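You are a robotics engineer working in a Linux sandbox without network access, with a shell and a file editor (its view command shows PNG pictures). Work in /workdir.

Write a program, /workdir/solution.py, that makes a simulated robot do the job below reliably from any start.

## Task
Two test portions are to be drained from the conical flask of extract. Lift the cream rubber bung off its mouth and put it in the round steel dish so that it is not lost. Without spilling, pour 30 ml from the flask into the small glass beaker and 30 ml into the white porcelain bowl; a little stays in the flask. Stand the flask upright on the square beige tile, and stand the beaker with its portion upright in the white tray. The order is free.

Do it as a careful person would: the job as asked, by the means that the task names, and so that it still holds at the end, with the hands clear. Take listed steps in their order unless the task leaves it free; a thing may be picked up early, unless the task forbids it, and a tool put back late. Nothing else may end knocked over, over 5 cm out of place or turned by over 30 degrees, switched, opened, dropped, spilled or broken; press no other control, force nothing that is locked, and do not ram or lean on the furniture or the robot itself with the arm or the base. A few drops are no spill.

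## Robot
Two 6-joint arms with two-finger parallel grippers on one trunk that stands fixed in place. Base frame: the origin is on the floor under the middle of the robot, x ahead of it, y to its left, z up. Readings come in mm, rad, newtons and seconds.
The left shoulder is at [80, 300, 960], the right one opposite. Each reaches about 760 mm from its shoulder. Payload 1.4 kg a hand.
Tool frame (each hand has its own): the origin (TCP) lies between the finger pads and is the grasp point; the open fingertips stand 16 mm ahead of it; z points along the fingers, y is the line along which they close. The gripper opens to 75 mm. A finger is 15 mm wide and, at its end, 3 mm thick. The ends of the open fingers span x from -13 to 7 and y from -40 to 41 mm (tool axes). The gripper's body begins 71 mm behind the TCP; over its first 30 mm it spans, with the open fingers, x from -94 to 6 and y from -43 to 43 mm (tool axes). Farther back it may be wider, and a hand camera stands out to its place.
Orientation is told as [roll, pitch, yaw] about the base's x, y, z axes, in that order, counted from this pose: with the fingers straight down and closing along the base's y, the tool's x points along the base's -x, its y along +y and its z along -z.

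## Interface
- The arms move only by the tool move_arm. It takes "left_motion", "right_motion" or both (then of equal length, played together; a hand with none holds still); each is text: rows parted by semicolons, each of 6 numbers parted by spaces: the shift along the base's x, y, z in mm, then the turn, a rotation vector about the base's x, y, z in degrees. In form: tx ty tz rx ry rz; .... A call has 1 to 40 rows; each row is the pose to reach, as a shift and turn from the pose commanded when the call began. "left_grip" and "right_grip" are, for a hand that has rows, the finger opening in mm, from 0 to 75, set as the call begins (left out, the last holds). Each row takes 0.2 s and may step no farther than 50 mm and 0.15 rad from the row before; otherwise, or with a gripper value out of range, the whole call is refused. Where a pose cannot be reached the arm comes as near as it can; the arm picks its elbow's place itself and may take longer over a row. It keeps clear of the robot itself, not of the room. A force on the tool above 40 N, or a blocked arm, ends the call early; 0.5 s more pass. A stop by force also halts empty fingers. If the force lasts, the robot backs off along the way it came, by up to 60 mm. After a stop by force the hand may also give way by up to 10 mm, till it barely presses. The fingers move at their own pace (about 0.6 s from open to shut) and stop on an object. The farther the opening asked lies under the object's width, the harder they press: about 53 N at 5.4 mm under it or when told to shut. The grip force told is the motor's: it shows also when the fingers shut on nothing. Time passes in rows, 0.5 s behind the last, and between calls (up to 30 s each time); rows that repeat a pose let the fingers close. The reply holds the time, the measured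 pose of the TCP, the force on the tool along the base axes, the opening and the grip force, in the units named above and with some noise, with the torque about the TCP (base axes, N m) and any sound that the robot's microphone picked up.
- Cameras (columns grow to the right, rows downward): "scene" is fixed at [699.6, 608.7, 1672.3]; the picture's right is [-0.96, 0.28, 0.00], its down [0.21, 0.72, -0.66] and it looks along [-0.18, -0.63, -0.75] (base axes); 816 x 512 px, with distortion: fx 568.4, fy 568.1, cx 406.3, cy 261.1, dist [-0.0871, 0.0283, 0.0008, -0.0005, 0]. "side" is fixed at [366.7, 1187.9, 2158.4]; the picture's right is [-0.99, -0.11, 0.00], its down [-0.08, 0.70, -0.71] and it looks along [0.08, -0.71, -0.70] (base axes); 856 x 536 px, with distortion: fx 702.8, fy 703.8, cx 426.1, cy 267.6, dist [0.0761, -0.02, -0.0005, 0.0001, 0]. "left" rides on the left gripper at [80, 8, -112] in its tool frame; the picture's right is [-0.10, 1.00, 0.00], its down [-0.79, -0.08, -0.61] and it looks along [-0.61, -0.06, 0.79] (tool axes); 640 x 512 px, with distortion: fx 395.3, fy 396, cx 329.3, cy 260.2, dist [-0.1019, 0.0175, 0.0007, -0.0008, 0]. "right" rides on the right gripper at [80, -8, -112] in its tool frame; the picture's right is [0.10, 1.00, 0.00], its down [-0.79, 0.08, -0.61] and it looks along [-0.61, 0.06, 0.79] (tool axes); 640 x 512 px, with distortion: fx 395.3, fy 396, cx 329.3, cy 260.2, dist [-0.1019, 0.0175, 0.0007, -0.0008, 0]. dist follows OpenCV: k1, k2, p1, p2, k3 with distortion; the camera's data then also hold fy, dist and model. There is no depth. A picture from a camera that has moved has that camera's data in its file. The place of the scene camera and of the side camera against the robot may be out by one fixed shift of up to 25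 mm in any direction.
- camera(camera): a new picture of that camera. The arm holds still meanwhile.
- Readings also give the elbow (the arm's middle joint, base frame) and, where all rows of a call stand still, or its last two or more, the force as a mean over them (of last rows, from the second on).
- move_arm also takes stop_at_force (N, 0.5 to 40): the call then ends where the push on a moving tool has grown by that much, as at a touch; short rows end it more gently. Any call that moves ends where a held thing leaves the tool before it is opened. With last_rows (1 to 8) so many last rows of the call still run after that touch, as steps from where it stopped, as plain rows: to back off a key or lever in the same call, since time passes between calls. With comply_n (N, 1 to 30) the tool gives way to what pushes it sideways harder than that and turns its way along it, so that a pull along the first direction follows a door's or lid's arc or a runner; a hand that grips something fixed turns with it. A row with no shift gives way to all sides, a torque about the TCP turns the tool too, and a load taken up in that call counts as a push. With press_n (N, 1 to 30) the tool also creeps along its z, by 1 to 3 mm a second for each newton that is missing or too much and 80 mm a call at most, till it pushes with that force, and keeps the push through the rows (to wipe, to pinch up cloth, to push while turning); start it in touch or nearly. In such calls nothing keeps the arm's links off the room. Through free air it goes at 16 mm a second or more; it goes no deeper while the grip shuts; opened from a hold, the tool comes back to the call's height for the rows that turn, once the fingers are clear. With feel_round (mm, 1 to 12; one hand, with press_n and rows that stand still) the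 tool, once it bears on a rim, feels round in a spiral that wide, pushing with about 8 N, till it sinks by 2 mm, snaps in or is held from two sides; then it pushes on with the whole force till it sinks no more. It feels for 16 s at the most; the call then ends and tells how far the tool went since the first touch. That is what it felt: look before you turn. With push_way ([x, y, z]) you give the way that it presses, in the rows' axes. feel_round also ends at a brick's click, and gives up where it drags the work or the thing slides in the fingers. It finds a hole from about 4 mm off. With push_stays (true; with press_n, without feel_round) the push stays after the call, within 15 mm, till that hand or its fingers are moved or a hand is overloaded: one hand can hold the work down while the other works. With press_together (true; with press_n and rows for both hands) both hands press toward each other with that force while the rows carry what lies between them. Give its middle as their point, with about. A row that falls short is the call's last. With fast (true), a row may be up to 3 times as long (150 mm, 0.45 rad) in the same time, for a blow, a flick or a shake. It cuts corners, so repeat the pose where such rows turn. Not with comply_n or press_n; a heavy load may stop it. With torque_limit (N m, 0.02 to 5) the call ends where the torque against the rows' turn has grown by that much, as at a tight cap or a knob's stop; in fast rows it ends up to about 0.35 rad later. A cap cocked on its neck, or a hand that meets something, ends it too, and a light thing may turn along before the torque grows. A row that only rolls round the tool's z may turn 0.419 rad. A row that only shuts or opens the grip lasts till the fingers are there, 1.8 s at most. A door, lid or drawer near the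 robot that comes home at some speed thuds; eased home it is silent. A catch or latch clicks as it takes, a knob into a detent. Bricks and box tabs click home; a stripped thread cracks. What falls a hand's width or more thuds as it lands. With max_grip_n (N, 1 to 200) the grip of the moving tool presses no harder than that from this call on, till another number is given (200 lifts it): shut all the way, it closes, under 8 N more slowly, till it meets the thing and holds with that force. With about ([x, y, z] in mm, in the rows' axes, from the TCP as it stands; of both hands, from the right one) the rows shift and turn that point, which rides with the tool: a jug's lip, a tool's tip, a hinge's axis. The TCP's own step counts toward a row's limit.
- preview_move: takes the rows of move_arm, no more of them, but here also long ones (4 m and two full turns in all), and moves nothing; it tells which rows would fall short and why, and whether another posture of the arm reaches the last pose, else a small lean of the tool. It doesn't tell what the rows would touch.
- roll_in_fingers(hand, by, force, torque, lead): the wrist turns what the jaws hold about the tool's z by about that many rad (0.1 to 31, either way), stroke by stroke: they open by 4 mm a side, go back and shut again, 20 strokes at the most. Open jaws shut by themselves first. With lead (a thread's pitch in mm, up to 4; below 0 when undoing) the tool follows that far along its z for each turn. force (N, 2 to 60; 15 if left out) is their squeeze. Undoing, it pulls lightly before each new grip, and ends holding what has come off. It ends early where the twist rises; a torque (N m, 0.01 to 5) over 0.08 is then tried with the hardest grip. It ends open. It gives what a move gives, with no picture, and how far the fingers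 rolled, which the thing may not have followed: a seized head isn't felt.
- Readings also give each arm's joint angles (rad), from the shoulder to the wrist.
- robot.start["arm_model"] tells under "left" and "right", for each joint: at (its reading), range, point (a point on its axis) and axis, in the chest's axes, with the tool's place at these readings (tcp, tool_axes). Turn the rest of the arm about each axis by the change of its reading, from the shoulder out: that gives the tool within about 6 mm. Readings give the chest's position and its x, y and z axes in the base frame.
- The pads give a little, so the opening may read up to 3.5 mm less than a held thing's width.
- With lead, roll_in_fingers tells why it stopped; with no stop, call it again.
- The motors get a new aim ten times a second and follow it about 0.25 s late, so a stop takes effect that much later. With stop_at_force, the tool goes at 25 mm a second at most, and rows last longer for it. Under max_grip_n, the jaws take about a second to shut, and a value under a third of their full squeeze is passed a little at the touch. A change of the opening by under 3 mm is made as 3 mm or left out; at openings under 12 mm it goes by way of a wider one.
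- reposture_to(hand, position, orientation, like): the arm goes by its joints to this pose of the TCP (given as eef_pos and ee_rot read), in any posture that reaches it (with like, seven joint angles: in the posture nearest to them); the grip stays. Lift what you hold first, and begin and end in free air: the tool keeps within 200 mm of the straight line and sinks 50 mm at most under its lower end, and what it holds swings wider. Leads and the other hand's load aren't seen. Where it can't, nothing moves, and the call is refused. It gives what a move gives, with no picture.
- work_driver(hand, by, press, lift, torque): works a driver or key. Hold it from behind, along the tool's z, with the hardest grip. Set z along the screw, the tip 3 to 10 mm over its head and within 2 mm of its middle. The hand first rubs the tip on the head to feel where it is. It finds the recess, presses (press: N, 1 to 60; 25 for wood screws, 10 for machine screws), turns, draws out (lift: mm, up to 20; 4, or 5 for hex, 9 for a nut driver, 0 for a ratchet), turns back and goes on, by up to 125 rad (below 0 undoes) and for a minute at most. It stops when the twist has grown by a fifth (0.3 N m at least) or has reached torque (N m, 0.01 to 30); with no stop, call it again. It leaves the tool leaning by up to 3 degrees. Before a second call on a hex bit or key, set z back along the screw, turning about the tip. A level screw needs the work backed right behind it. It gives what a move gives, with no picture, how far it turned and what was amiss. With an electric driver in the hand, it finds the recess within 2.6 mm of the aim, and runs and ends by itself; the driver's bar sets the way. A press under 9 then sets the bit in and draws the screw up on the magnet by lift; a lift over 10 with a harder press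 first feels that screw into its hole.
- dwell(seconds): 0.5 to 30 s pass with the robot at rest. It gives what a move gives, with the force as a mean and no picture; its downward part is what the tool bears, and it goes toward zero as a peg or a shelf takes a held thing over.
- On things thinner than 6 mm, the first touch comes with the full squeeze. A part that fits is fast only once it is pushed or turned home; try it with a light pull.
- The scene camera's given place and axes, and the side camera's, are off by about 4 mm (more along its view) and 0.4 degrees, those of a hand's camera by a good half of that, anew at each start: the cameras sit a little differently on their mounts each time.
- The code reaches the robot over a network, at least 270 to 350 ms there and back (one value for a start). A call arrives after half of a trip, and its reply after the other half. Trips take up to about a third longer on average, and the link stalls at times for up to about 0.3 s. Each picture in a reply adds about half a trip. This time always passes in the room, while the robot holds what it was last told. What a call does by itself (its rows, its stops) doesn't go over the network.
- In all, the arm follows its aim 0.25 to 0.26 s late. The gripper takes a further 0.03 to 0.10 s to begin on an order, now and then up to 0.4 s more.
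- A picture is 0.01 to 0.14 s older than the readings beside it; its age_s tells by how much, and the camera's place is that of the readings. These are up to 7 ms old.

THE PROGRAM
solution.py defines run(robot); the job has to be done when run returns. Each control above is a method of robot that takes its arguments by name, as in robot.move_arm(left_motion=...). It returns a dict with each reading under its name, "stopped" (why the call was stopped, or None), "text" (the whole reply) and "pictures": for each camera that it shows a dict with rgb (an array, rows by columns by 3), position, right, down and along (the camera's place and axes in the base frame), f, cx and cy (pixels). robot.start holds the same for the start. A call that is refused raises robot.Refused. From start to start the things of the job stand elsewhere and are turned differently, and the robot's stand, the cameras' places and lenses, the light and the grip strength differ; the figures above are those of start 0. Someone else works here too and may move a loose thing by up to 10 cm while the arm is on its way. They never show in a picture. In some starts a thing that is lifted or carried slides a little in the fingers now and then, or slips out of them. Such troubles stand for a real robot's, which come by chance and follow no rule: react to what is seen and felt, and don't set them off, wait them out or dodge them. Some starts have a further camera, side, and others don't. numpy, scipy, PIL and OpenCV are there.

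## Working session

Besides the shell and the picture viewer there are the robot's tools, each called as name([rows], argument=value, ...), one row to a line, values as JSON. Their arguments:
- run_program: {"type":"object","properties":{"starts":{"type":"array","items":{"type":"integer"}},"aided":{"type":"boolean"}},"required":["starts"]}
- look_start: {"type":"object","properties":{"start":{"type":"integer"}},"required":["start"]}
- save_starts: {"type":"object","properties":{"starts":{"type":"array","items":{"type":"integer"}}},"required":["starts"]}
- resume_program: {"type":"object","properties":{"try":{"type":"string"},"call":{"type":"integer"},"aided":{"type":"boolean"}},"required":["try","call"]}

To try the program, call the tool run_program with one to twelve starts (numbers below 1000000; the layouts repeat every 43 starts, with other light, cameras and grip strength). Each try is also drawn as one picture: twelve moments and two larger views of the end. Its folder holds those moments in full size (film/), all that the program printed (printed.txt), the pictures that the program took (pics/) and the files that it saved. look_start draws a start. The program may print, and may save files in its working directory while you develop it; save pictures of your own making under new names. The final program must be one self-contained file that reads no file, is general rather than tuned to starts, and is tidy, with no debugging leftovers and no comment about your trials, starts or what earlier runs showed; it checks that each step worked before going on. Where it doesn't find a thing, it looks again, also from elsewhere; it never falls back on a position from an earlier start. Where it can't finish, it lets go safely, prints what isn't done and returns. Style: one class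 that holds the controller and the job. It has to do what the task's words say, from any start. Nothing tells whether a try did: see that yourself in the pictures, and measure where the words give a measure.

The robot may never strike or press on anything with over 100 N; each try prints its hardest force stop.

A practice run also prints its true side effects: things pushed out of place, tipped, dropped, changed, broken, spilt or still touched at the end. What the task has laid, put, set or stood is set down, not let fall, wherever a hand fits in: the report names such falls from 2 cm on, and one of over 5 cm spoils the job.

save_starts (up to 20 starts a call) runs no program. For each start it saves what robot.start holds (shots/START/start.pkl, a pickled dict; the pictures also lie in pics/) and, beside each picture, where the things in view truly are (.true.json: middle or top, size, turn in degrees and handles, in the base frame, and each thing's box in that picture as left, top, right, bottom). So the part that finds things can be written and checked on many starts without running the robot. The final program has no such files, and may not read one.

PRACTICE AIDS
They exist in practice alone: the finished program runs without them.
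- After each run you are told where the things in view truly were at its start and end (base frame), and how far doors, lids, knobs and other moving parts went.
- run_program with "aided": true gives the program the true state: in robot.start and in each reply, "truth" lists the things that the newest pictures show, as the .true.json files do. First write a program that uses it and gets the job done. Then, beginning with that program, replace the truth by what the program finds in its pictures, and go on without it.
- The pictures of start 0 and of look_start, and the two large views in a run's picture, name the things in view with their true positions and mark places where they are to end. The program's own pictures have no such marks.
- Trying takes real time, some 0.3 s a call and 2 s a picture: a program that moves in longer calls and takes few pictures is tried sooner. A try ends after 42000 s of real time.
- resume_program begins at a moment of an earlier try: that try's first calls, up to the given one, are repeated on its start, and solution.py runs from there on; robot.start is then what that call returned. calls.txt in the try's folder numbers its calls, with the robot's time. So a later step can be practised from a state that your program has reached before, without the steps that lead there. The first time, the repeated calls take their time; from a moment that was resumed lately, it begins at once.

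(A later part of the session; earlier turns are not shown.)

run_program(starts=[5523,27804,12928,68874,44852,43849,25292,43764,83218,20661,66135,1650])

```text
start 5523: the program ran to its end; ended at 369 s after 225 calls; force stops 0; side effects: none; picture: runs/031_start5523/film.png
truly, at the start (base frame, mm): rubber bung middle [607.0, 8.0, 939.0], turned -8.0 degrees; steel weighing dish middle [491.0, -231.0, 805.0], turned 160.0 degrees; conical flask middle [608.0, 8.0, 857.0], turned -8.0 degrees; small beaker middle [486.0, 33.0, 824.0], turned -159.0 degrees; evaporating dish middle [497.0, -67.0, 805.0], turned -92.0 degrees; cooling tile middle [662.0, -247.0, 794.0], turned 169.0 degrees; enamel tray middle [682.0, 177.0, 799.0], turned -174.0 degrees; moisture analyser power switch middle [676.0, 340.0, 833.0], turned to -0.0 degrees (shut 0.0, open 24.0); moisture analyser stop key middle [697.0, 345.0, 865.0], slid to -0.0 (shut 0.0, open 3.0); moisture analyser start key middle [720.0, 345.0, 865.0], slid to -0.0 (shut 0.0, open 3.0); weighing left drawer middle [625.0, 277.0, 576.0], slid to 0.0 (shut 0.0, open 360.0); weighing right drawer middle [625.0, -118.0, 576.0], slid to 0.0 (shut 0.0, open 360.0)
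truly, at the end (base frame, mm): rubber bung middle [492.0, -232.0, 805.0], turned -28.0 degrees; steel weighing dish middle [493.0, -230.0, 805.0], turned 160.0 degrees; conical flask middle [667.0, -251.0, 869.0], turned -32.0 degrees; small beaker middle [677.0, 174.0, 828.0], turned 177.0 degrees; evaporating dish middle [497.0, -67.0, 805.0], turned -92.0 degrees; cooling tile middle [662.0, -247.0, 794.0], turned 169.0 degrees; enamel tray middle [682.0, 177.0, 799.0], turned -174.0 degrees; moisture analyser power switch middle [676.0, 340.0, 833.0], turned to -0.0 degrees (shut 0.0, open 24.0); moisture analyser stop key middle [697.0, 345.0, 865.0], slid to -0.0 (shut 0.0, open 3.0); moisture analyser start key middle [720.0, 345.0, 865.0], slid to -0.0 (shut 0.0, open 3.0)
truly, parts that move: moisture analyser power switch turns from 0 (shut) to 24 (open) degrees: -0 at the start, -0 to -0 on the way, -0 at the end; moisture analyser stop key slides from 0 (shut) to 3 (open) mm: -0 at the start, -0 to -0 on the way, -0 at the end; moisture analyser start key slides from 0 (shut) to 3 (open) mm: -0 at the start, -0 to -0 on the way, -0 at the end; weighing left drawer slides from 0 (shut) to 360 (open) mm: 0 at the start, 0 to 0 on the way, 0 at the end; weighing right drawer slides from 0 (shut) to 360 (open) mm: 0 at the start, 0 to 0 on the way, 0 at the end; moisture analyser lid turns from 0 (shut) to 85 (open) degrees: -0 at the start, -0 to -0 on the way, -0 at the end
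done, with 29 ml in the beaker and 31 ml in the bowl

start 27804: the program ran to its end; ended at 566 s after 345 calls; force stops 0; side effects: none; picture: runs/031_start27804/film.png
truly, at the start (base frame, mm): rubber bung middle [765.0, -26.0, 939.0], turned 8.0 degrees; steel weighing dish middle [486.0, -198.0, 805.0], turned 170.0 degrees; conical flask middle [766.0, -26.0, 857.0], turned 8.0 degrees; small beaker middle [649.0, 52.0, 824.0], turned -45.0 degrees; evaporating dish middle [530.0, -4.0, 805.0], turned -178.0 degrees; cooling tile middle [669.0, -245.0, 794.0], turned 98.0 degrees; enamel tray middle [650.0, 220.0, 799.0], turned 0.0 degrees; moisture analyser power switch middle [676.0, 390.0, 833.0], turned to -0.0 degrees (shut 0.0, open 24.0); moisture analyser stop key middle [697.0, 395.0, 865.0], slid to -0.0 (shut 0.0, open 3.0); moisture analyser start key middle [720.0, 395.0, 865.0], slid to -0.0 (shut 0.0, open 3.0); weighing left drawer middle [625.0, 327.0, 576.0], slid to 0.0 (shut 0.0, open 360.0)
truly, at the end (base frame, mm): rubber bung middle [499.0, -195.0, 809.0], turned 19.0 degrees; steel weighing dish middle [486.0, -198.0, 805.0], turned 170.0 degrees; conical flask middle [674.0, -246.0, 869.0], turned -5.0 degrees; small beaker middle [651.0, 228.0, 828.0], turned -28.0 degrees; evaporating dish middle [530.0, -4.0, 805.0], turned -178.0 degrees; cooling tile middle [669.0, -245.0, 794.0], turned 98.0 degrees; enamel tray middle [650.0, 220.0, 799.0], turned 0.0 degrees; moisture analyser power switch middle [676.0, 390.0, 833.0], turned to -0.0 degrees (shut 0.0, open 24.0); moisture analyser stop key middle [697.0, 395.0, 865.0], slid to -0.0 (shut 0.0, open 3.0); moisture analyser start key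 middle [720.0, 395.0, 865.0], slid to -0.0 (shut 0.0, open 3.0)
truly, parts that move: moisture analyser power switch turns from 0 (shut) to 24 (open) degrees: -0 at the start, -0 to -0 on the way, -0 at the end; moisture analyser stop key slides from 0 (shut) to 3 (open) mm: -0 at the start, -0 to -0 on the way, -0 at the end; moisture analyser start key slides from 0 (shut) to 3 (open) mm: -0 at the start, -0 to -0 on the way, -0 at the end; weighing left drawer slides from 0 (shut) to 360 (open) mm: 0 at the start, 0 to 0 on the way, 0 at the end; weighing right drawer slides from 0 (shut) to 360 (open) mm: 0 at the start, 0 to 0 on the way, 0 at the end; moisture analyser lid turns from 0 (shut) to 85 (open) degrees: -0 at the start, -0 to -0 on the way, -0 at the end
the flask slipped out of the fingers; taking it anew
done, with 31 ml in the beaker and 28 ml in the bowl

start 12928: the program ran to its end; ended at 502 s after 311 calls; force stops 0; side effects: none; picture: runs/031_start12928/film.png
truly, at the start (base frame, mm): rubber bung middle [737.0, 31.0, 939.0], turned -143.0 degrees; steel weighing dish middle [540.0, -184.0, 805.0], turned 139.0 degrees; conical flask middle [736.0, 30.0, 857.0], turned -143.0 degrees; small beaker middle [548.0, 49.0, 824.0], turned -122.0 degrees; evaporating dish middle [552.0, -57.0, 805.0], turned -7.0 degrees; cooling tile middle [741.0, -237.0, 794.0], turned 146.0 degrees; enamel tray middle [700.0, 220.0, 799.0], turned 0.0 degrees; moisture analyser power switch middle [726.0, 390.0, 833.0], turned to -0.0 degrees (shut 0.0, open 24.0); moisture analyser stop key middle [747.0, 395.0, 865.0], slid to -0.0 (shut 0.0, open 3.0); moisture analyser start key middle [770.0, 395.0, 865.0], slid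 to -0.0 (shut 0.0, open 3.0); weighing left drawer middle [675.0, 327.0, 576.0], slid to 0.0 (shut 0.0, open 360.0)
truly, at the end (base frame, mm): rubber bung middle [531.0, -189.0, 805.0], turned -166.0 degrees; steel weighing dish middle [540.0, -184.0, 805.0], turned 139.0 degrees; conical flask middle [742.0, -239.0, 869.0], turned 150.0 degrees; small beaker middle [702.0, 220.0, 828.0], turned -103.0 degrees; evaporating dish middle [552.0, -57.0, 805.0], turned -7.0 degrees; cooling tile middle [741.0, -237.0, 794.0], turned 146.0 degrees; enamel tray middle [700.0, 220.0, 799.0], turned 0.0 degrees
truly, parts that move: moisture analyser power switch turns from 0 (shut) to 24 (open) degrees: -0 at the start, -0 to -0 on the way, -0 at the end; moisture analyser stop key slides from 0 (shut) to 3 (open) mm: -0 at the start, -0 to -0 on the way, -0 at the end; moisture analyser start key slides from 0 (shut) to 3 (open) mm: -0 at the start, -0 to -0 on the way, -0 at the end; weighing left drawer slides from 0 (shut) to 360 (open) mm: 0 at the start, 0 to 0 on the way, 0 at the end; weighing right drawer slides from 0 (shut) to 360 (open) mm: 0 at the start, 0 to 0 on the way, 0 at the end; moisture analyser lid turns from 0 (shut) to 85 (open) degrees: -0 at the start, -0 to -0 on the way, -0 at the end
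done, with 33 ml in the beaker and 30 ml in the bowl

start 68874: the program ran to its end; ended at 467 s after 275 calls; force stops 0; side effects: none; picture: runs/031_start68874/film.png
truly, at the start (base frame, mm): rubber bung middle [733.0, 137.0, 939.0], turned -111.0 degrees; steel weighing dish middle [515.0, -14.0, 805.0], turned -75.0 degrees; conical flask middle [733.0, 136.0, 857.0], turned -111.0 degrees; small beaker middle [482.0, 289.0, 824.0], turned -32.0 degrees; evaporating dish middle [480.0, 179.0, 805.0], turned 103.0 degrees; cooling tile middle [707.0, -41.0, 794.0], turned -40.0 degrees; enamel tray middle [738.0, 390.0, 799.0], turned 2.0 degrees; moisture analyser power switch middle [676.0, 590.0, 833.0], turned to -0.0 degrees (shut 0.0, open 24.0); moisture analyser stop key middle [697.0, 595.0, 865.0], slid to -0.0 (shut 0.0, open 3.0); weighing right drawer middle [625.0, 132.0, 576.0], slid to 0.0 (shut 0.0, open 360.0); moisture analyser start key middle [720.0, 595.0, 865.0], slid to -0.0 (shut 0.0, open 3.0); weighing left drawer middle [625.0, 527.0, 576.0], slid to 0.0 (shut 0.0, open 360.0)
truly, at the end (base frame, mm): rubber bung middle [507.0, -10.0, 805.0], turned -130.0 degrees; steel weighing dish middle [516.0, -14.0, 805.0], turned -74.0 degrees; conical flask middle [717.0, -43.0, 869.0], turned -89.0 degrees; small beaker middle [728.0, 400.0, 828.0], turned -22.0 degrees; evaporating dish middle [480.0, 179.0, 805.0], turned 103.0 degrees; cooling tile middle [707.0, -41.0, 794.0], turned -40.0 degrees; enamel tray middle [738.0, 390.0, 799.0], turned 2.0 degrees
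truly, parts that move: moisture analyser power switch turns from 0 (shut) to 24 (open) degrees: -0 at the start, -0 to -0 on the way, -0 at the end; moisture analyser stop key slides from 0 (shut) to 3 (open) mm: -0 at the start, -0 to -0 on the way, -0 at the end; weighing right drawer slides from 0 (shut) to 360 (open) mm: 0 at the start, 0 to 0 on the way, 0 at the end; moisture analyser start key slides from 0 (shut) to 3 (open) mm: -0 at the start, -0 to -0 on the way, -0 at the end; weighing left drawer slides from 0 (shut) to 360 (open) mm: 0 at the start, 0 to 0 on the way, 0 at the end; moisture analyser lid turns from 0 (shut) to 85 (open) degrees: -0 at the start, -0 to -0 on the way, -0 at the end
done, with 31 ml in the beaker and 30 ml in the bowl

start 44852: the program ran to its end; ended at 374 s after 230 calls; force stops 0; side effects: none; picture: runs/031_start44852/film.png
truly, at the start (base frame, mm): rubber bung middle [682.0, -27.0, 939.0], turned 79.0 degrees; steel weighing dish middle [504.0, -148.0, 805.0], turned -171.0 degrees; conical flask middle [682.0, -26.0, 857.0], turned 79.0 degrees; small beaker middle [634.0, 81.0, 824.0], turned -107.0 degrees; evaporating dish middle [493.0, 4.0, 805.0], turned 69.0 degrees; cooling tile middle [691.0, -172.0, 794.0], turned 6.0 degrees; enamel tray middle [650.0, 220.0, 799.0], turned 0.0 degrees; moisture analyser power switch middle [676.0, 390.0, 833.0], turned to -0.0 degrees (shut 0.0, open 24.0); moisture analyser stop key middle [697.0, 395.0, 865.0], slid to -0.0 (shut 0.0, open 3.0); moisture analyser start key middle [720.0, 395.0, 865.0], slid to -0.0 (shut 0.0, open 3.0); weighing left drawer middle [625.0, 327.0, 576.0], slid to 0.0 (shut 0.0, open 360.0); weighing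 right drawer middle [625.0, -68.0, 576.0], slid to 0.0 (shut 0.0, open 360.0)
truly, at the end (base frame, mm): rubber bung middle [509.0, -146.0, 805.0], turned 75.0 degrees; steel weighing dish middle [509.0, -146.0, 805.0], turned -171.0 degrees; conical flask middle [693.0, -171.0, 869.0], turned 65.0 degrees; small beaker middle [652.0, 219.0, 828.0], turned -90.0 degrees; evaporating dish middle [493.0, 4.0, 805.0], turned 69.0 degrees; cooling tile middle [691.0, -172.0, 794.0], turned 6.0 degrees; enamel tray middle [650.0, 220.0, 799.0], turned 0.0 degrees; moisture analyser power switch middle [676.0, 390.0, 833.0], turned to -0.0 degrees (shut 0.0, open 24.0); moisture analyser stop key middle [697.0, 395.0, 865.0], slid to -0.0 (shut 0.0, open 3.0); moisture analyser start key middle [720.0, 395.0, 865.0], slid to -0.0 (shut 0.0, open 3.0)
truly, parts that move: moisture analyser power switch turns from 0 (shut) to 24 (open) degrees: -0 at the start, -0 to -0 on the way, -0 at the end; moisture analyser stop key slides from 0 (shut) to 3 (open) mm: -0 at the start, -0 to -0 on the way, -0 at the end; moisture analyser start key slides from 0 (shut) to 3 (open) mm: -0 at the start, -0 to -0 on the way, -0 at the end; weighing left drawer slides from 0 (shut) to 360 (open) mm: 0 at the start, 0 to 0 on the way, 0 at the end; weighing right drawer slides from 0 (shut) to 360 (open) mm: 0 at the start, 0 to 0 on the way, 0 at the end; moisture analyser lid turns from 0 (shut) to 85 (open) degrees: -0 at the start, -0 to -0 on the way, -0 at the end
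done, with 29 ml in the beaker and 30 ml in the bowl

start 43849: the program ran to its end; ended at 466 s after 283 calls; force stops 0; side effects: none; picture: runs/031_start43849/film.png
truly, at the start (base frame, mm): rubber bung middle [712.0, 59.0, 939.0], turned 3.0 degrees; steel weighing dish middle [476.0, -298.0, 805.0], turned 86.0 degrees; conical flask middle [713.0, 59.0, 857.0], turned 3.0 degrees; small beaker middle [581.0, 81.0, 824.0], turned -14.0 degrees; evaporating dish middle [519.0, -76.0, 805.0], turned 171.0 degrees; cooling tile middle [684.0, -203.0, 794.0], turned 158.0 degrees; enamel tray middle [650.0, 220.0, 799.0], turned 0.0 degrees; moisture analyser power switch middle [676.0, 390.0, 833.0], turned to -0.0 degrees (shut 0.0, open 24.0); moisture analyser stop key middle [697.0, 395.0, 865.0], slid to -0.0 (shut 0.0, open 3.0); moisture analyser start key middle [720.0, 395.0, 865.0], slid to -0.0 (shut 0.0, open 3.0); weighing left drawer middle [625.0, 327.0, 576.0], slid to 0.0 (shut 0.0, open 360.0); field soil clod middle [581.0, 700.0, 801.0], turned 10.0 degrees; moisture tin middle [580.0, 700.0, 802.0], turned -90.0 degrees; weighing right drawer middle [625.0, -68.0, 576.0], slid to 0.0 (shut 0.0, open 360.0)
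truly, at the end (base frame, mm): rubber bung middle [472.0, -292.0, 805.0], turned 14.0 degrees; steel weighing dish middle [479.0, -297.0, 805.0], turned 86.0 degrees; conical flask middle [683.0, -210.0, 869.0], turned 14.0 degrees; small beaker middle [652.0, 219.0, 828.0], turned 1.0 degrees; evaporating dish middle [519.0, -76.0, 805.0], turned 171.0 degrees; cooling tile middle [684.0, -203.0, 794.0], turned 158.0 degrees; enamel tray middle [650.0, 220.0, 799.0], turned 0.0 degrees; moisture analyser power switch middle [676.0, 390.0, 833.0], turned to -0.0 degrees (shut 0.0, open 24.0); moisture analyser stop key middle [697.0, 395.0, 865.0], slid to -0.0 (shut 0.0, open 3.0); moisture analyser start key middle [720.0, 395.0, 865.0], slid to -0.0 (shut 0.0, open 3.0)
truly, parts that move: moisture analyser power switch turns from 0 (shut) to 24 (open) degrees: -0 at the start, -0 to -0 on the way, -0 at the end; moisture analyser stop key slides from 0 (shut) to 3 (open) mm: -0 at the start, -0 to -0 on the way, -0 at the end; moisture analyser start key slides from 0 (shut) to 3 (open) mm: -0 at the start, -0 to -0 on the way, -0 at the end; weighing left drawer slides from 0 (shut) to 360 (open) mm: 0 at the start, 0 to 0 on the way, 0 at the end; weighing right drawer slides from 0 (shut) to 360 (open) mm: 0 at the start, 0 to 0 on the way, 0 at the end; moisture analyser lid turns from 0 (shut) to 85 (open) degrees: -0 at the start, -0 to -0 on the way, -0 at the end
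done, with 31 ml in the beaker and 30 ml in the bowl

start 25292: the program ran to its end; ended at 382 s after 231 calls; force stops 0; side effects: none; picture: runs/031_start25292/film.png
truly, at the start (base frame, mm): rubber bung middle [693.0, -17.0, 939.0], turned -59.0 degrees; steel weighing dish middle [536.0, -263.0, 805.0], turned -4.0 degrees; conical flask middle [694.0, -18.0, 857.0], turned -59.0 degrees; small beaker middle [531.0, 22.0, 824.0], turned -76.0 degrees; evaporating dish middle [497.0, -85.0, 805.0], turned -134.0 degrees; cooling tile middle [676.0, -309.0, 794.0], turned -4.0 degrees; enamel tray middle [650.0, 170.0, 799.0], turned 0.0 degrees; moisture analyser power switch middle [676.0, 340.0, 833.0], turned to -0.0 degrees (shut 0.0, open 24.0); moisture analyser stop key middle [697.0, 345.0, 865.0], slid to -0.0 (shut 0.0, open 3.0); moisture analyser start key middle [720.0, 345.0, 865.0], slid to -0.0 (shut 0.0, open 3.0); weighing left drawer middle [625.0, 277.0, 576.0], slid to 0.0 (shut 0.0, open 360.0); weighing right drawer middle [625.0, -118.0, 576.0], slid to 0.0 (shut 0.0, open 360.0)
truly, at the end (base frame, mm): rubber bung middle [542.0, -260.0, 805.0], turned -81.0 degrees; steel weighing dish middle [540.0, -263.0, 805.0], turned -4.0 degrees; conical flask middle [679.0, -312.0, 869.0], turned -89.0 degrees; small beaker middle [652.0, 171.0, 828.0], turned -59.0 degrees; evaporating dish middle [497.0, -85.0, 805.0], turned -134.0 degrees; cooling tile middle [676.0, -309.0, 794.0], turned -4.0 degrees; enamel tray middle [650.0, 170.0, 799.0], turned 0.0 degrees; moisture analyser power switch middle [676.0, 340.0, 833.0], turned to -0.0 degrees (shut 0.0, open 24.0); moisture analyser stop key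 middle [697.0, 345.0, 865.0], slid to -0.0 (shut 0.0, open 3.0); moisture analyser start key middle [720.0, 345.0, 865.0], slid to -0.0 (shut 0.0, open 3.0)
truly, parts that move: moisture analyser power switch turns from 0 (shut) to 24 (open) degrees: -0 at the start, -0 to -0 on the way, -0 at the end; moisture analyser stop key slides from 0 (shut) to 3 (open) mm: -0 at the start, -0 to -0 on the way, -0 at the end; moisture analyser start key slides from 0 (shut) to 3 (open) mm: -0 at the start, -0 to -0 on the way, -0 at the end; weighing left drawer slides from 0 (shut) to 360 (open) mm: 0 at the start, 0 to 0 on the way, 0 at the end; weighing right drawer slides from 0 (shut) to 360 (open) mm: 0 at the start, 0 to 0 on the way, 0 at the end; moisture analyser lid turns from 0 (shut) to 85 (open) degrees: -0 at the start, -0 to -0 on the way, -0 at the end
done, with 31 ml in the beaker and 32 ml in the bowl

start 43764: the program ran to its end; ended at 465 s after 272 calls; force stops 0; side effects: none; picture: runs/031_start43764/film.png
truly, at the start (base frame, mm): rubber bung middle [749.0, 14.0, 939.0], turned -133.0 degrees; steel weighing dish middle [487.0, -239.0, 805.0], turned 142.0 degrees; conical flask middle [748.0, 13.0, 857.0], turned -133.0 degrees; small beaker middle [511.0, 94.0, 824.0], turned 107.0 degrees; evaporating dish middle [507.0, -90.0, 805.0], turned -26.0 degrees; cooling tile middle [669.0, -242.0, 794.0], turned 96.0 degrees; enamel tray middle [568.0, 242.0, 799.0], turned -177.0 degrees; moisture analyser power switch middle [676.0, 390.0, 833.0], turned to -0.0 degrees (shut 0.0, open 24.0); moisture analyser stop key middle [697.0, 395.0, 865.0], slid to -0.0 (shut 0.0, open 3.0); moisture analyser start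 key middle [720.0, 395.0, 865.0], slid to -0.0 (shut 0.0, open 3.0); weighing left drawer middle [625.0, 327.0, 576.0], slid to 0.0 (shut 0.0, open 360.0); weighing right drawer middle [625.0, -68.0, 576.0], slid to 0.0 (shut 0.0, open 360.0)
truly, at the end (base frame, mm): rubber bung middle [480.0, -241.0, 805.0], turned -107.0 degrees; steel weighing dish middle [487.0, -239.0, 805.0], turned 141.0 degrees; conical flask middle [668.0, -241.0, 869.0], turned -111.0 degrees; small beaker middle [571.0, 243.0, 828.0], turned 124.0 degrees; evaporating dish middle [507.0, -90.0, 805.0], turned -26.0 degrees; cooling tile middle [669.0, -242.0, 794.0], turned 96.0 degrees; enamel tray middle [568.0, 242.0, 799.0], turned -177.0 degrees; moisture analyser power switch middle [676.0, 390.0, 833.0], turned to -0.0 degrees (shut 0.0, open 24.0); moisture analyser stop key middle [697.0, 395.0, 865.0], slid to -0.0 (shut 0.0, open 3.0); moisture analyser start key middle [720.0, 395.0, 865.0], slid to -0.0 (shut 0.0, open 3.0)
truly, parts that move: moisture analyser power switch turns from 0 (shut) to 24 (open) degrees: -0 at the start, -0 to -0 on the way, -0 at the end; moisture analyser stop key slides from 0 (shut) to 3 (open) mm: -0 at the start, -0 to -0 on the way, -0 at the end; moisture analyser start key slides from 0 (shut) to 3 (open) mm: -0 at the start, -0 to -0 on the way, -0 at the end; weighing left drawer slides from 0 (shut) to 360 (open) mm: 0 at the start, 0 to 0 on the way, 0 at the end; weighing right drawer slides from 0 (shut) to 360 (open) mm: 0 at the start, 0 to 0 on the way, 0 at the end; moisture analyser lid turns from 0 (shut) to 85 (open) degrees: -0 at the start, -0 to -0 on the way, -0 at the end
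done, with 28 ml in the beaker and 28 ml in the bowl

start 83218: the program ran to its end; ended at 508 s after 288 calls; force stops 0; side effects: none; picture: runs/031_start83218/film.png
truly, at the start (base frame, mm): rubber bung middle [773.0, 12.0, 939.0], turned 105.0 degrees; steel weighing dish middle [532.0, -193.0, 805.0], turned -42.0 degrees; conical flask middle [773.0, 13.0, 857.0], turned 105.0 degrees; small beaker middle [558.0, 114.0, 824.0], turned 1.0 degrees; evaporating dish middle [639.0, 31.0, 805.0], turned 89.0 degrees; cooling tile middle [717.0, -139.0, 794.0], turned 171.0 degrees; enamel tray middle [700.0, 270.0, 799.0], turned 0.0 degrees; moisture analyser power switch middle [726.0, 440.0, 833.0], turned to -0.0 degrees (shut 0.0, open 24.0); moisture analyser stop key middle [747.0, 445.0, 865.0], slid to -0.0 (shut 0.0, open 3.0); moisture analyser start key middle [770.0, 445.0, 865.0], slid to -0.0 (shut 0.0, open 3.0); weighing left drawer middle [675.0, 377.0, 576.0], slid to 0.0 (shut 0.0, open 360.0)
truly, at the end (base frame, mm): rubber bung middle [523.0, -195.0, 805.0], turned 101.0 degrees; steel weighing dish middle [532.0, -193.0, 805.0], turned -42.0 degrees; conical flask middle [717.0, -140.0, 869.0], turned 87.0 degrees; small beaker middle [706.0, 277.0, 828.0], turned 20.0 degrees; evaporating dish middle [639.0, 31.0, 805.0], turned 89.0 degrees; cooling tile middle [717.0, -139.0, 794.0], turned 171.0 degrees; enamel tray middle [700.0, 270.0, 799.0], turned 0.0 degrees
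truly, parts that move: moisture analyser power switch turns from 0 (shut) to 24 (open) degrees: -0 at the start, -0 to -0 on the way, -0 at the end; moisture analyser stop key slides from 0 (shut) to 3 (open) mm: -0 at the start, -0 to -0 on the way, -0 at the end; moisture analyser start key slides from 0 (shut) to 3 (open) mm: -0 at the start, -0 to -0 on the way, -0 at the end; weighing left drawer slides from 0 (shut) to 360 (open) mm: 0 at the start, 0 to 0 on the way, 0 at the end; weighing right drawer slides from 0 (shut) to 360 (open) mm: 0 at the start, 0 to 0 on the way, 0 at the end; moisture analyser lid turns from 0 (shut) to 85 (open) degrees: -0 at the start, -0 to -0 on the way, -0 at the end
done, with 29 ml in the beaker and 33 ml in the bowl

start 20661: the program ran to its end; ended at 475 s after 270 calls; force stops 0; side effects: none; picture: runs/031_start20661/film.png
truly, at the start (base frame, mm): rubber bung middle [700.0, -63.0, 939.0], turned -163.0 degrees; steel weighing dish middle [531.0, -265.0, 805.0], turned -33.0 degrees; conical flask middle [699.0, -63.0, 857.0], turned -163.0 degrees; small beaker middle [550.0, -5.0, 824.0], turned -110.0 degrees; evaporating dish middle [547.0, -138.0, 805.0], turned 103.0 degrees; cooling tile middle [728.0, -269.0, 794.0], turned -9.0 degrees; enamel tray middle [700.0, 220.0, 799.0], turned 0.0 degrees; moisture analyser power switch middle [726.0, 390.0, 833.0], turned to -0.0 degrees (shut 0.0, open 24.0); moisture analyser stop key middle [747.0, 395.0, 865.0], slid to -0.0 (shut 0.0, open 3.0); moisture analyser start key middle [770.0, 395.0, 865.0], slid to -0.0 (shut 0.0, open 3.0); weighing left drawer middle [675.0, 327.0, 576.0], slid to 0.0 (shut 0.0, open 360.0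)
truly, at the end (base frame, mm): rubber bung middle [494.0, -274.0, 805.0], turned -155.0 degrees; steel weighing dish middle [500.0, -271.0, 805.0], turned -12.0 degrees; conical flask middle [727.0, -268.0, 869.0], turned 177.0 degrees; small beaker middle [707.0, 219.0, 828.0], turned -84.0 degrees; evaporating dish middle [546.0, -134.0, 805.0], turned 104.0 degrees; cooling tile middle [728.0, -269.0, 794.0], turned -9.0 degrees; enamel tray middle [700.0, 220.0, 799.0], turned 0.0 degrees
truly, parts that move: moisture analyser power switch turns from 0 (shut) to 24 (open) degrees: -0 at the start, -0 to -0 on the way, -0 at the end; moisture analyser stop key slides from 0 (shut) to 3 (open) mm: -0 at the start, -0 to -0 on the way, -0 at the end; moisture analyser start key slides from 0 (shut) to 3 (open) mm: -0 at the start, -0 to -0 on the way, -0 at the end; weighing left drawer slides from 0 (shut) to 360 (open) mm: 0 at the start, 0 to 0 on the way, 0 at the end; weighing right drawer slides from 0 (shut) to 360 (open) mm: 0 at the start, 0 to 0 on the way, 0 at the end; moisture analyser lid turns from 0 (shut) to 85 (open) degrees: -0 at the start, -0 to -0 on the way, -0 at the end
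done, with 32 ml in the beaker and 27 ml in the bowl

start 66135: the program ran to its end; ended at 377 s after 232 calls; force stops 0; side effects: none; picture: runs/031_start66135/film.png
truly, at the start (base frame, mm): rubber bung middle [696.0, -9.0, 939.0], turned -161.0 degrees; steel weighing dish middle [490.0, -151.0, 805.0], turned -63.0 degrees; conical flask middle [695.0, -9.0, 857.0], turned -161.0 degrees; small beaker middle [518.0, 63.0, 824.0], turned -81.0 degrees; evaporating dish middle [510.0, -30.0, 805.0], turned 0.0 degrees; cooling tile middle [691.0, -166.0, 794.0], turned -173.0 degrees; enamel tray middle [688.0, 215.0, 799.0], turned 178.0 degrees; moisture analyser power switch middle [676.0, 390.0, 833.0], turned to -0.0 degrees (shut 0.0, open 24.0); moisture analyser stop key middle [697.0, 395.0, 865.0], slid to -0.0 (shut 0.0, open 3.0); moisture analyser start key middle [720.0, 395.0, 865.0], slid to -0.0 (shut 0.0, open 3.0); weighing left drawer middle [625.0, 327.0, 576.0], slid to 0.0 (shut 0.0, open 360.0); weighing right drawer middle [625.0, -68.0, 576.0], slid to 0.0 (shut 0.0, open 360.0)
truly, at the end (base frame, mm): rubber bung middle [483.0, -153.0, 805.0], turned -165.0 degrees; steel weighing dish middle [489.0, -151.0, 805.0], turned -63.0 degrees; conical flask middle [694.0, -166.0, 869.0], turned -174.0 degrees; small beaker middle [687.0, 227.0, 828.0], turned -104.0 degrees; evaporating dish middle [510.0, -30.0, 805.0], turned 0.0 degrees; cooling tile middle [691.0, -166.0, 794.0], turned -173.0 degrees; enamel tray middle [688.0, 215.0, 799.0], turned 178.0 degrees; moisture analyser power switch middle [676.0, 390.0, 833.0], turned to -0.0 degrees (shut 0.0, open 24.0); moisture analyser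 stop key middle [697.0, 395.0, 865.0], slid to -0.0 (shut 0.0, open 3.0); moisture analyser start key middle [720.0, 395.0, 865.0], slid to -0.0 (shut 0.0, open 3.0)
truly, parts that move: moisture analyser power switch turns from 0 (shut) to 24 (open) degrees: -0 at the start, -0 to -0 on the way, -0 at the end; moisture analyser stop key slides from 0 (shut) to 3 (open) mm: -0 at the start, -0 to -0 on the way, -0 at the end; moisture analyser start key slides from 0 (shut) to 3 (open) mm: -0 at the start, -0 to -0 on the way, -0 at the end; weighing left drawer slides from 0 (shut) to 360 (open) mm: 0 at the start, 0 to 0 on the way, 0 at the end; weighing right drawer slides from 0 (shut) to 360 (open) mm: 0 at the start, 0 to 0 on the way, 0 at the end; moisture analyser lid turns from 0 (shut) to 85 (open) degrees: -0 at the start, -0 to -0 on the way, -0 at the end
done, with 29 ml in the beaker and 30 ml in the bowl

start 1650: the program ran to its end; ended at 238 s after 134 calls; force stops 0; side effects: flask tipped; bung on the floor; spilled 68 ml or g; weighing dish was pushed out of place; flask was dropped, not set down; something was spilt; picture: runs/031_start1650/film.png
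truly, at the start (base frame, mm): rubber bung middle [776.0, 0.0, 939.0], turned -171.0 degrees; steel weighing dish middle [532.0, -105.0, 805.0], turned -1.0 degrees; conical flask middle [775.0, 0.0, 857.0], turned -171.0 degrees; small beaker middle [680.0, 69.0, 824.0], turned 8.0 degrees; evaporating dish middle [545.0, 19.0, 805.0], turned -45.0 degrees; cooling tile middle [712.0, -205.0, 794.0], turned -132.0 degrees; enamel tray middle [725.0, 275.0, 799.0], turned 6.0 degrees; moisture analyser power switch middle [726.0, 440.0, 833.0], turned to -0.0 degrees (shut 0.0, open 24.0); moisture analyser stop key middle [747.0, 445.0, 865.0], slid to -0.0 (shut 0.0, open 3.0); moisture analyser start key middle [770.0, 445.0, 865.0], slid to -0.0 (shut 0.0, open 3.0); weighing left drawer middle [675.0, 377.0, 576.0], slid to 0.0 (shut 0.0, open 360.0)
truly, at the end (base frame, mm): rubber bung middle [309.0, 272.0, 16.0], turned -145.0 degrees; conical flask middle [549.0, -60.0, 816.0], turned 87.0 degrees; small beaker middle [682.0, 70.0, 824.0], turned 9.0 degrees; evaporating dish middle [543.0, 19.0, 805.0], turned -50.0 degrees; cooling tile middle [712.0, -205.0, 794.0], turned -132.0 degrees; enamel tray middle [725.0, 275.0, 799.0], turned 6.0 degrees
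truly, parts that move: moisture analyser power switch turns from 0 (shut) to 24 (open) degrees: -0 at the start, -0 to -0 on the way, -0 at the end; moisture analyser stop key slides from 0 (shut) to 3 (open) mm: -0 at the start, -0 to -0 on the way, -0 at the end; moisture analyser start key slides from 0 (shut) to 3 (open) mm: -0 at the start, -0 to -0 on the way, -0 at the end; weighing left drawer slides from 0 (shut) to 360 (open) mm: 0 at the start, 0 to 0 on the way, 0 at the end; weighing right drawer slides from 0 (shut) to 360 (open) mm: 0 at the start, 0 to 0 on the way, 0 at the end
the flask slipped out of the fingers; taking it anew
given up: the flask is not to be seen standing anywhere
not done: the flask is not in its place on the tile; the beaker is not in its place on the tray; the beaker holds 0 ml; the bowl holds 0 ml
```

```bash
cd /workdir; cp -r src tools/src_031; cp solution.py tools/solution_031.py; ls runs | tail -15; ls runs/031_start1650 runs/031_start1650/film; cat runs/031_start1650/printed.txt; wc -l src/*
```

```text
029_start60220
029_start68796
029_start68854
031_start12928
031_start1650
031_start20661
031_start25292
031_start27804
031_start43764
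031_start43849
031_start44852
031_start5523
031_start66135
031_start68874
031_start83218
runs/031_start1650:
calls.txt
film
film.png
pics
printed.txt
solution.py

runs/031_start1650/film:
00_0s.png
01_35s.png
02_47s.png
03_64s.png
04_76s.png
05_94s.png
06_113s.png
07_136s.png
08_166s.png
09_185s.png
10_216s.png
11_238s.png
the flask slipped out of the fingers; taking it anew
given up: the flask is not to be seen standing anywhere
not done: the flask is not in its place on the tile; the beaker is not in its place on the tray; the beaker holds 0 ml; the bowl holds 0 ml
  590 src/p1_head.py
  389 src/p2_see.py
  207 src/p3_move.py
  336 src/p4_job.py
  201 src/p5_pour.py
  159 src/p6_work.py
 1882 total
```

```bash
cd /workdir; cut -c1-220 runs/031_start1650/calls.txt | tail -90
```

```text
45 83.5 s move_arm
46 86.0 s move_arm
47 89.4 s move_arm
48 93.5 s move_arm
49 93.8 s camera
50 94.4 s camera
51 95.0 s camera
52 100.3 s move_arm
53 106.6 s move_arm
54 107.0 s camera
55 107.6 s camera
56 108.2 s camera
57 112.2 s move_arm
58 112.6 s camera
59 113.1 s camera
60 113.8 s camera
61 117.2 s move_arm
62 117.6 s camera
63 118.2 s camera
64 118.8 s camera
65 121.8 s move_arm
66 122.2 s camera
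67 122.8 s camera
68 123.3 s camera
69 125.6 s move_arm
70 130.4 s move_arm
71 132.1 s move_arm
72 135.6 s move_arm
73 135.9 s camera
74 136.5 s camera
75 137.1 s camera
76 142.9 s move_arm
77 143.3 s camera
78 143.8 s camera
79 144.4 s camera
80 145.0 s camera
81 148.5 s move_arm
82 148.9 s camera
83 149.5 s camera
84 150.1 s camera
85 152.5 s move_arm
86 155.6 s move_arm
87 157.3 s move_arm
88 160.9 s move_arm
89 162.6 s move_arm
90 165.5 s move_arm
91 165.9 s camera
92 166.4 s camera
93 167.0 s camera
94 172.4 s move_arm
95 172.8 s camera
96 173.4 s camera
97 173.9 s camera
98 179.8 s move_arm
99 180.2 s camera
100 180.8 s camera
101 181.3 s camera
102 184.8 s move_arm
103 185.2 s camera
104 185.8 s camera
105 186.4 s camera
106 189.8 s move_arm
107 190.1 s camera
108 190.7 s camera
109 191.3 s camera
110 193.9 s move_arm
111 195.6 s move_arm
112 197.5 s move_arm
113 199.9 s move_arm
114 201.6 s move_arm
115 204.9 s move_arm
116 205.2 s camera
117 205.9 s camera
118 206.4 s camera
119 216.1 s move_arm
120 219.8 s move_arm
121 221.7 s move_arm
122 225.5 s move_arm
123 225.9 s camera
124 226.5 s camera
125 227.1 s camera
126 232.5 s move_arm
127 232.9 s camera
128 233.5 s camera
129 234.0 s camera
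130 234.6 s camera
131 236.0 s camera
132 236.6 s camera
133 237.1 s camera
134 237.7 s camera
```

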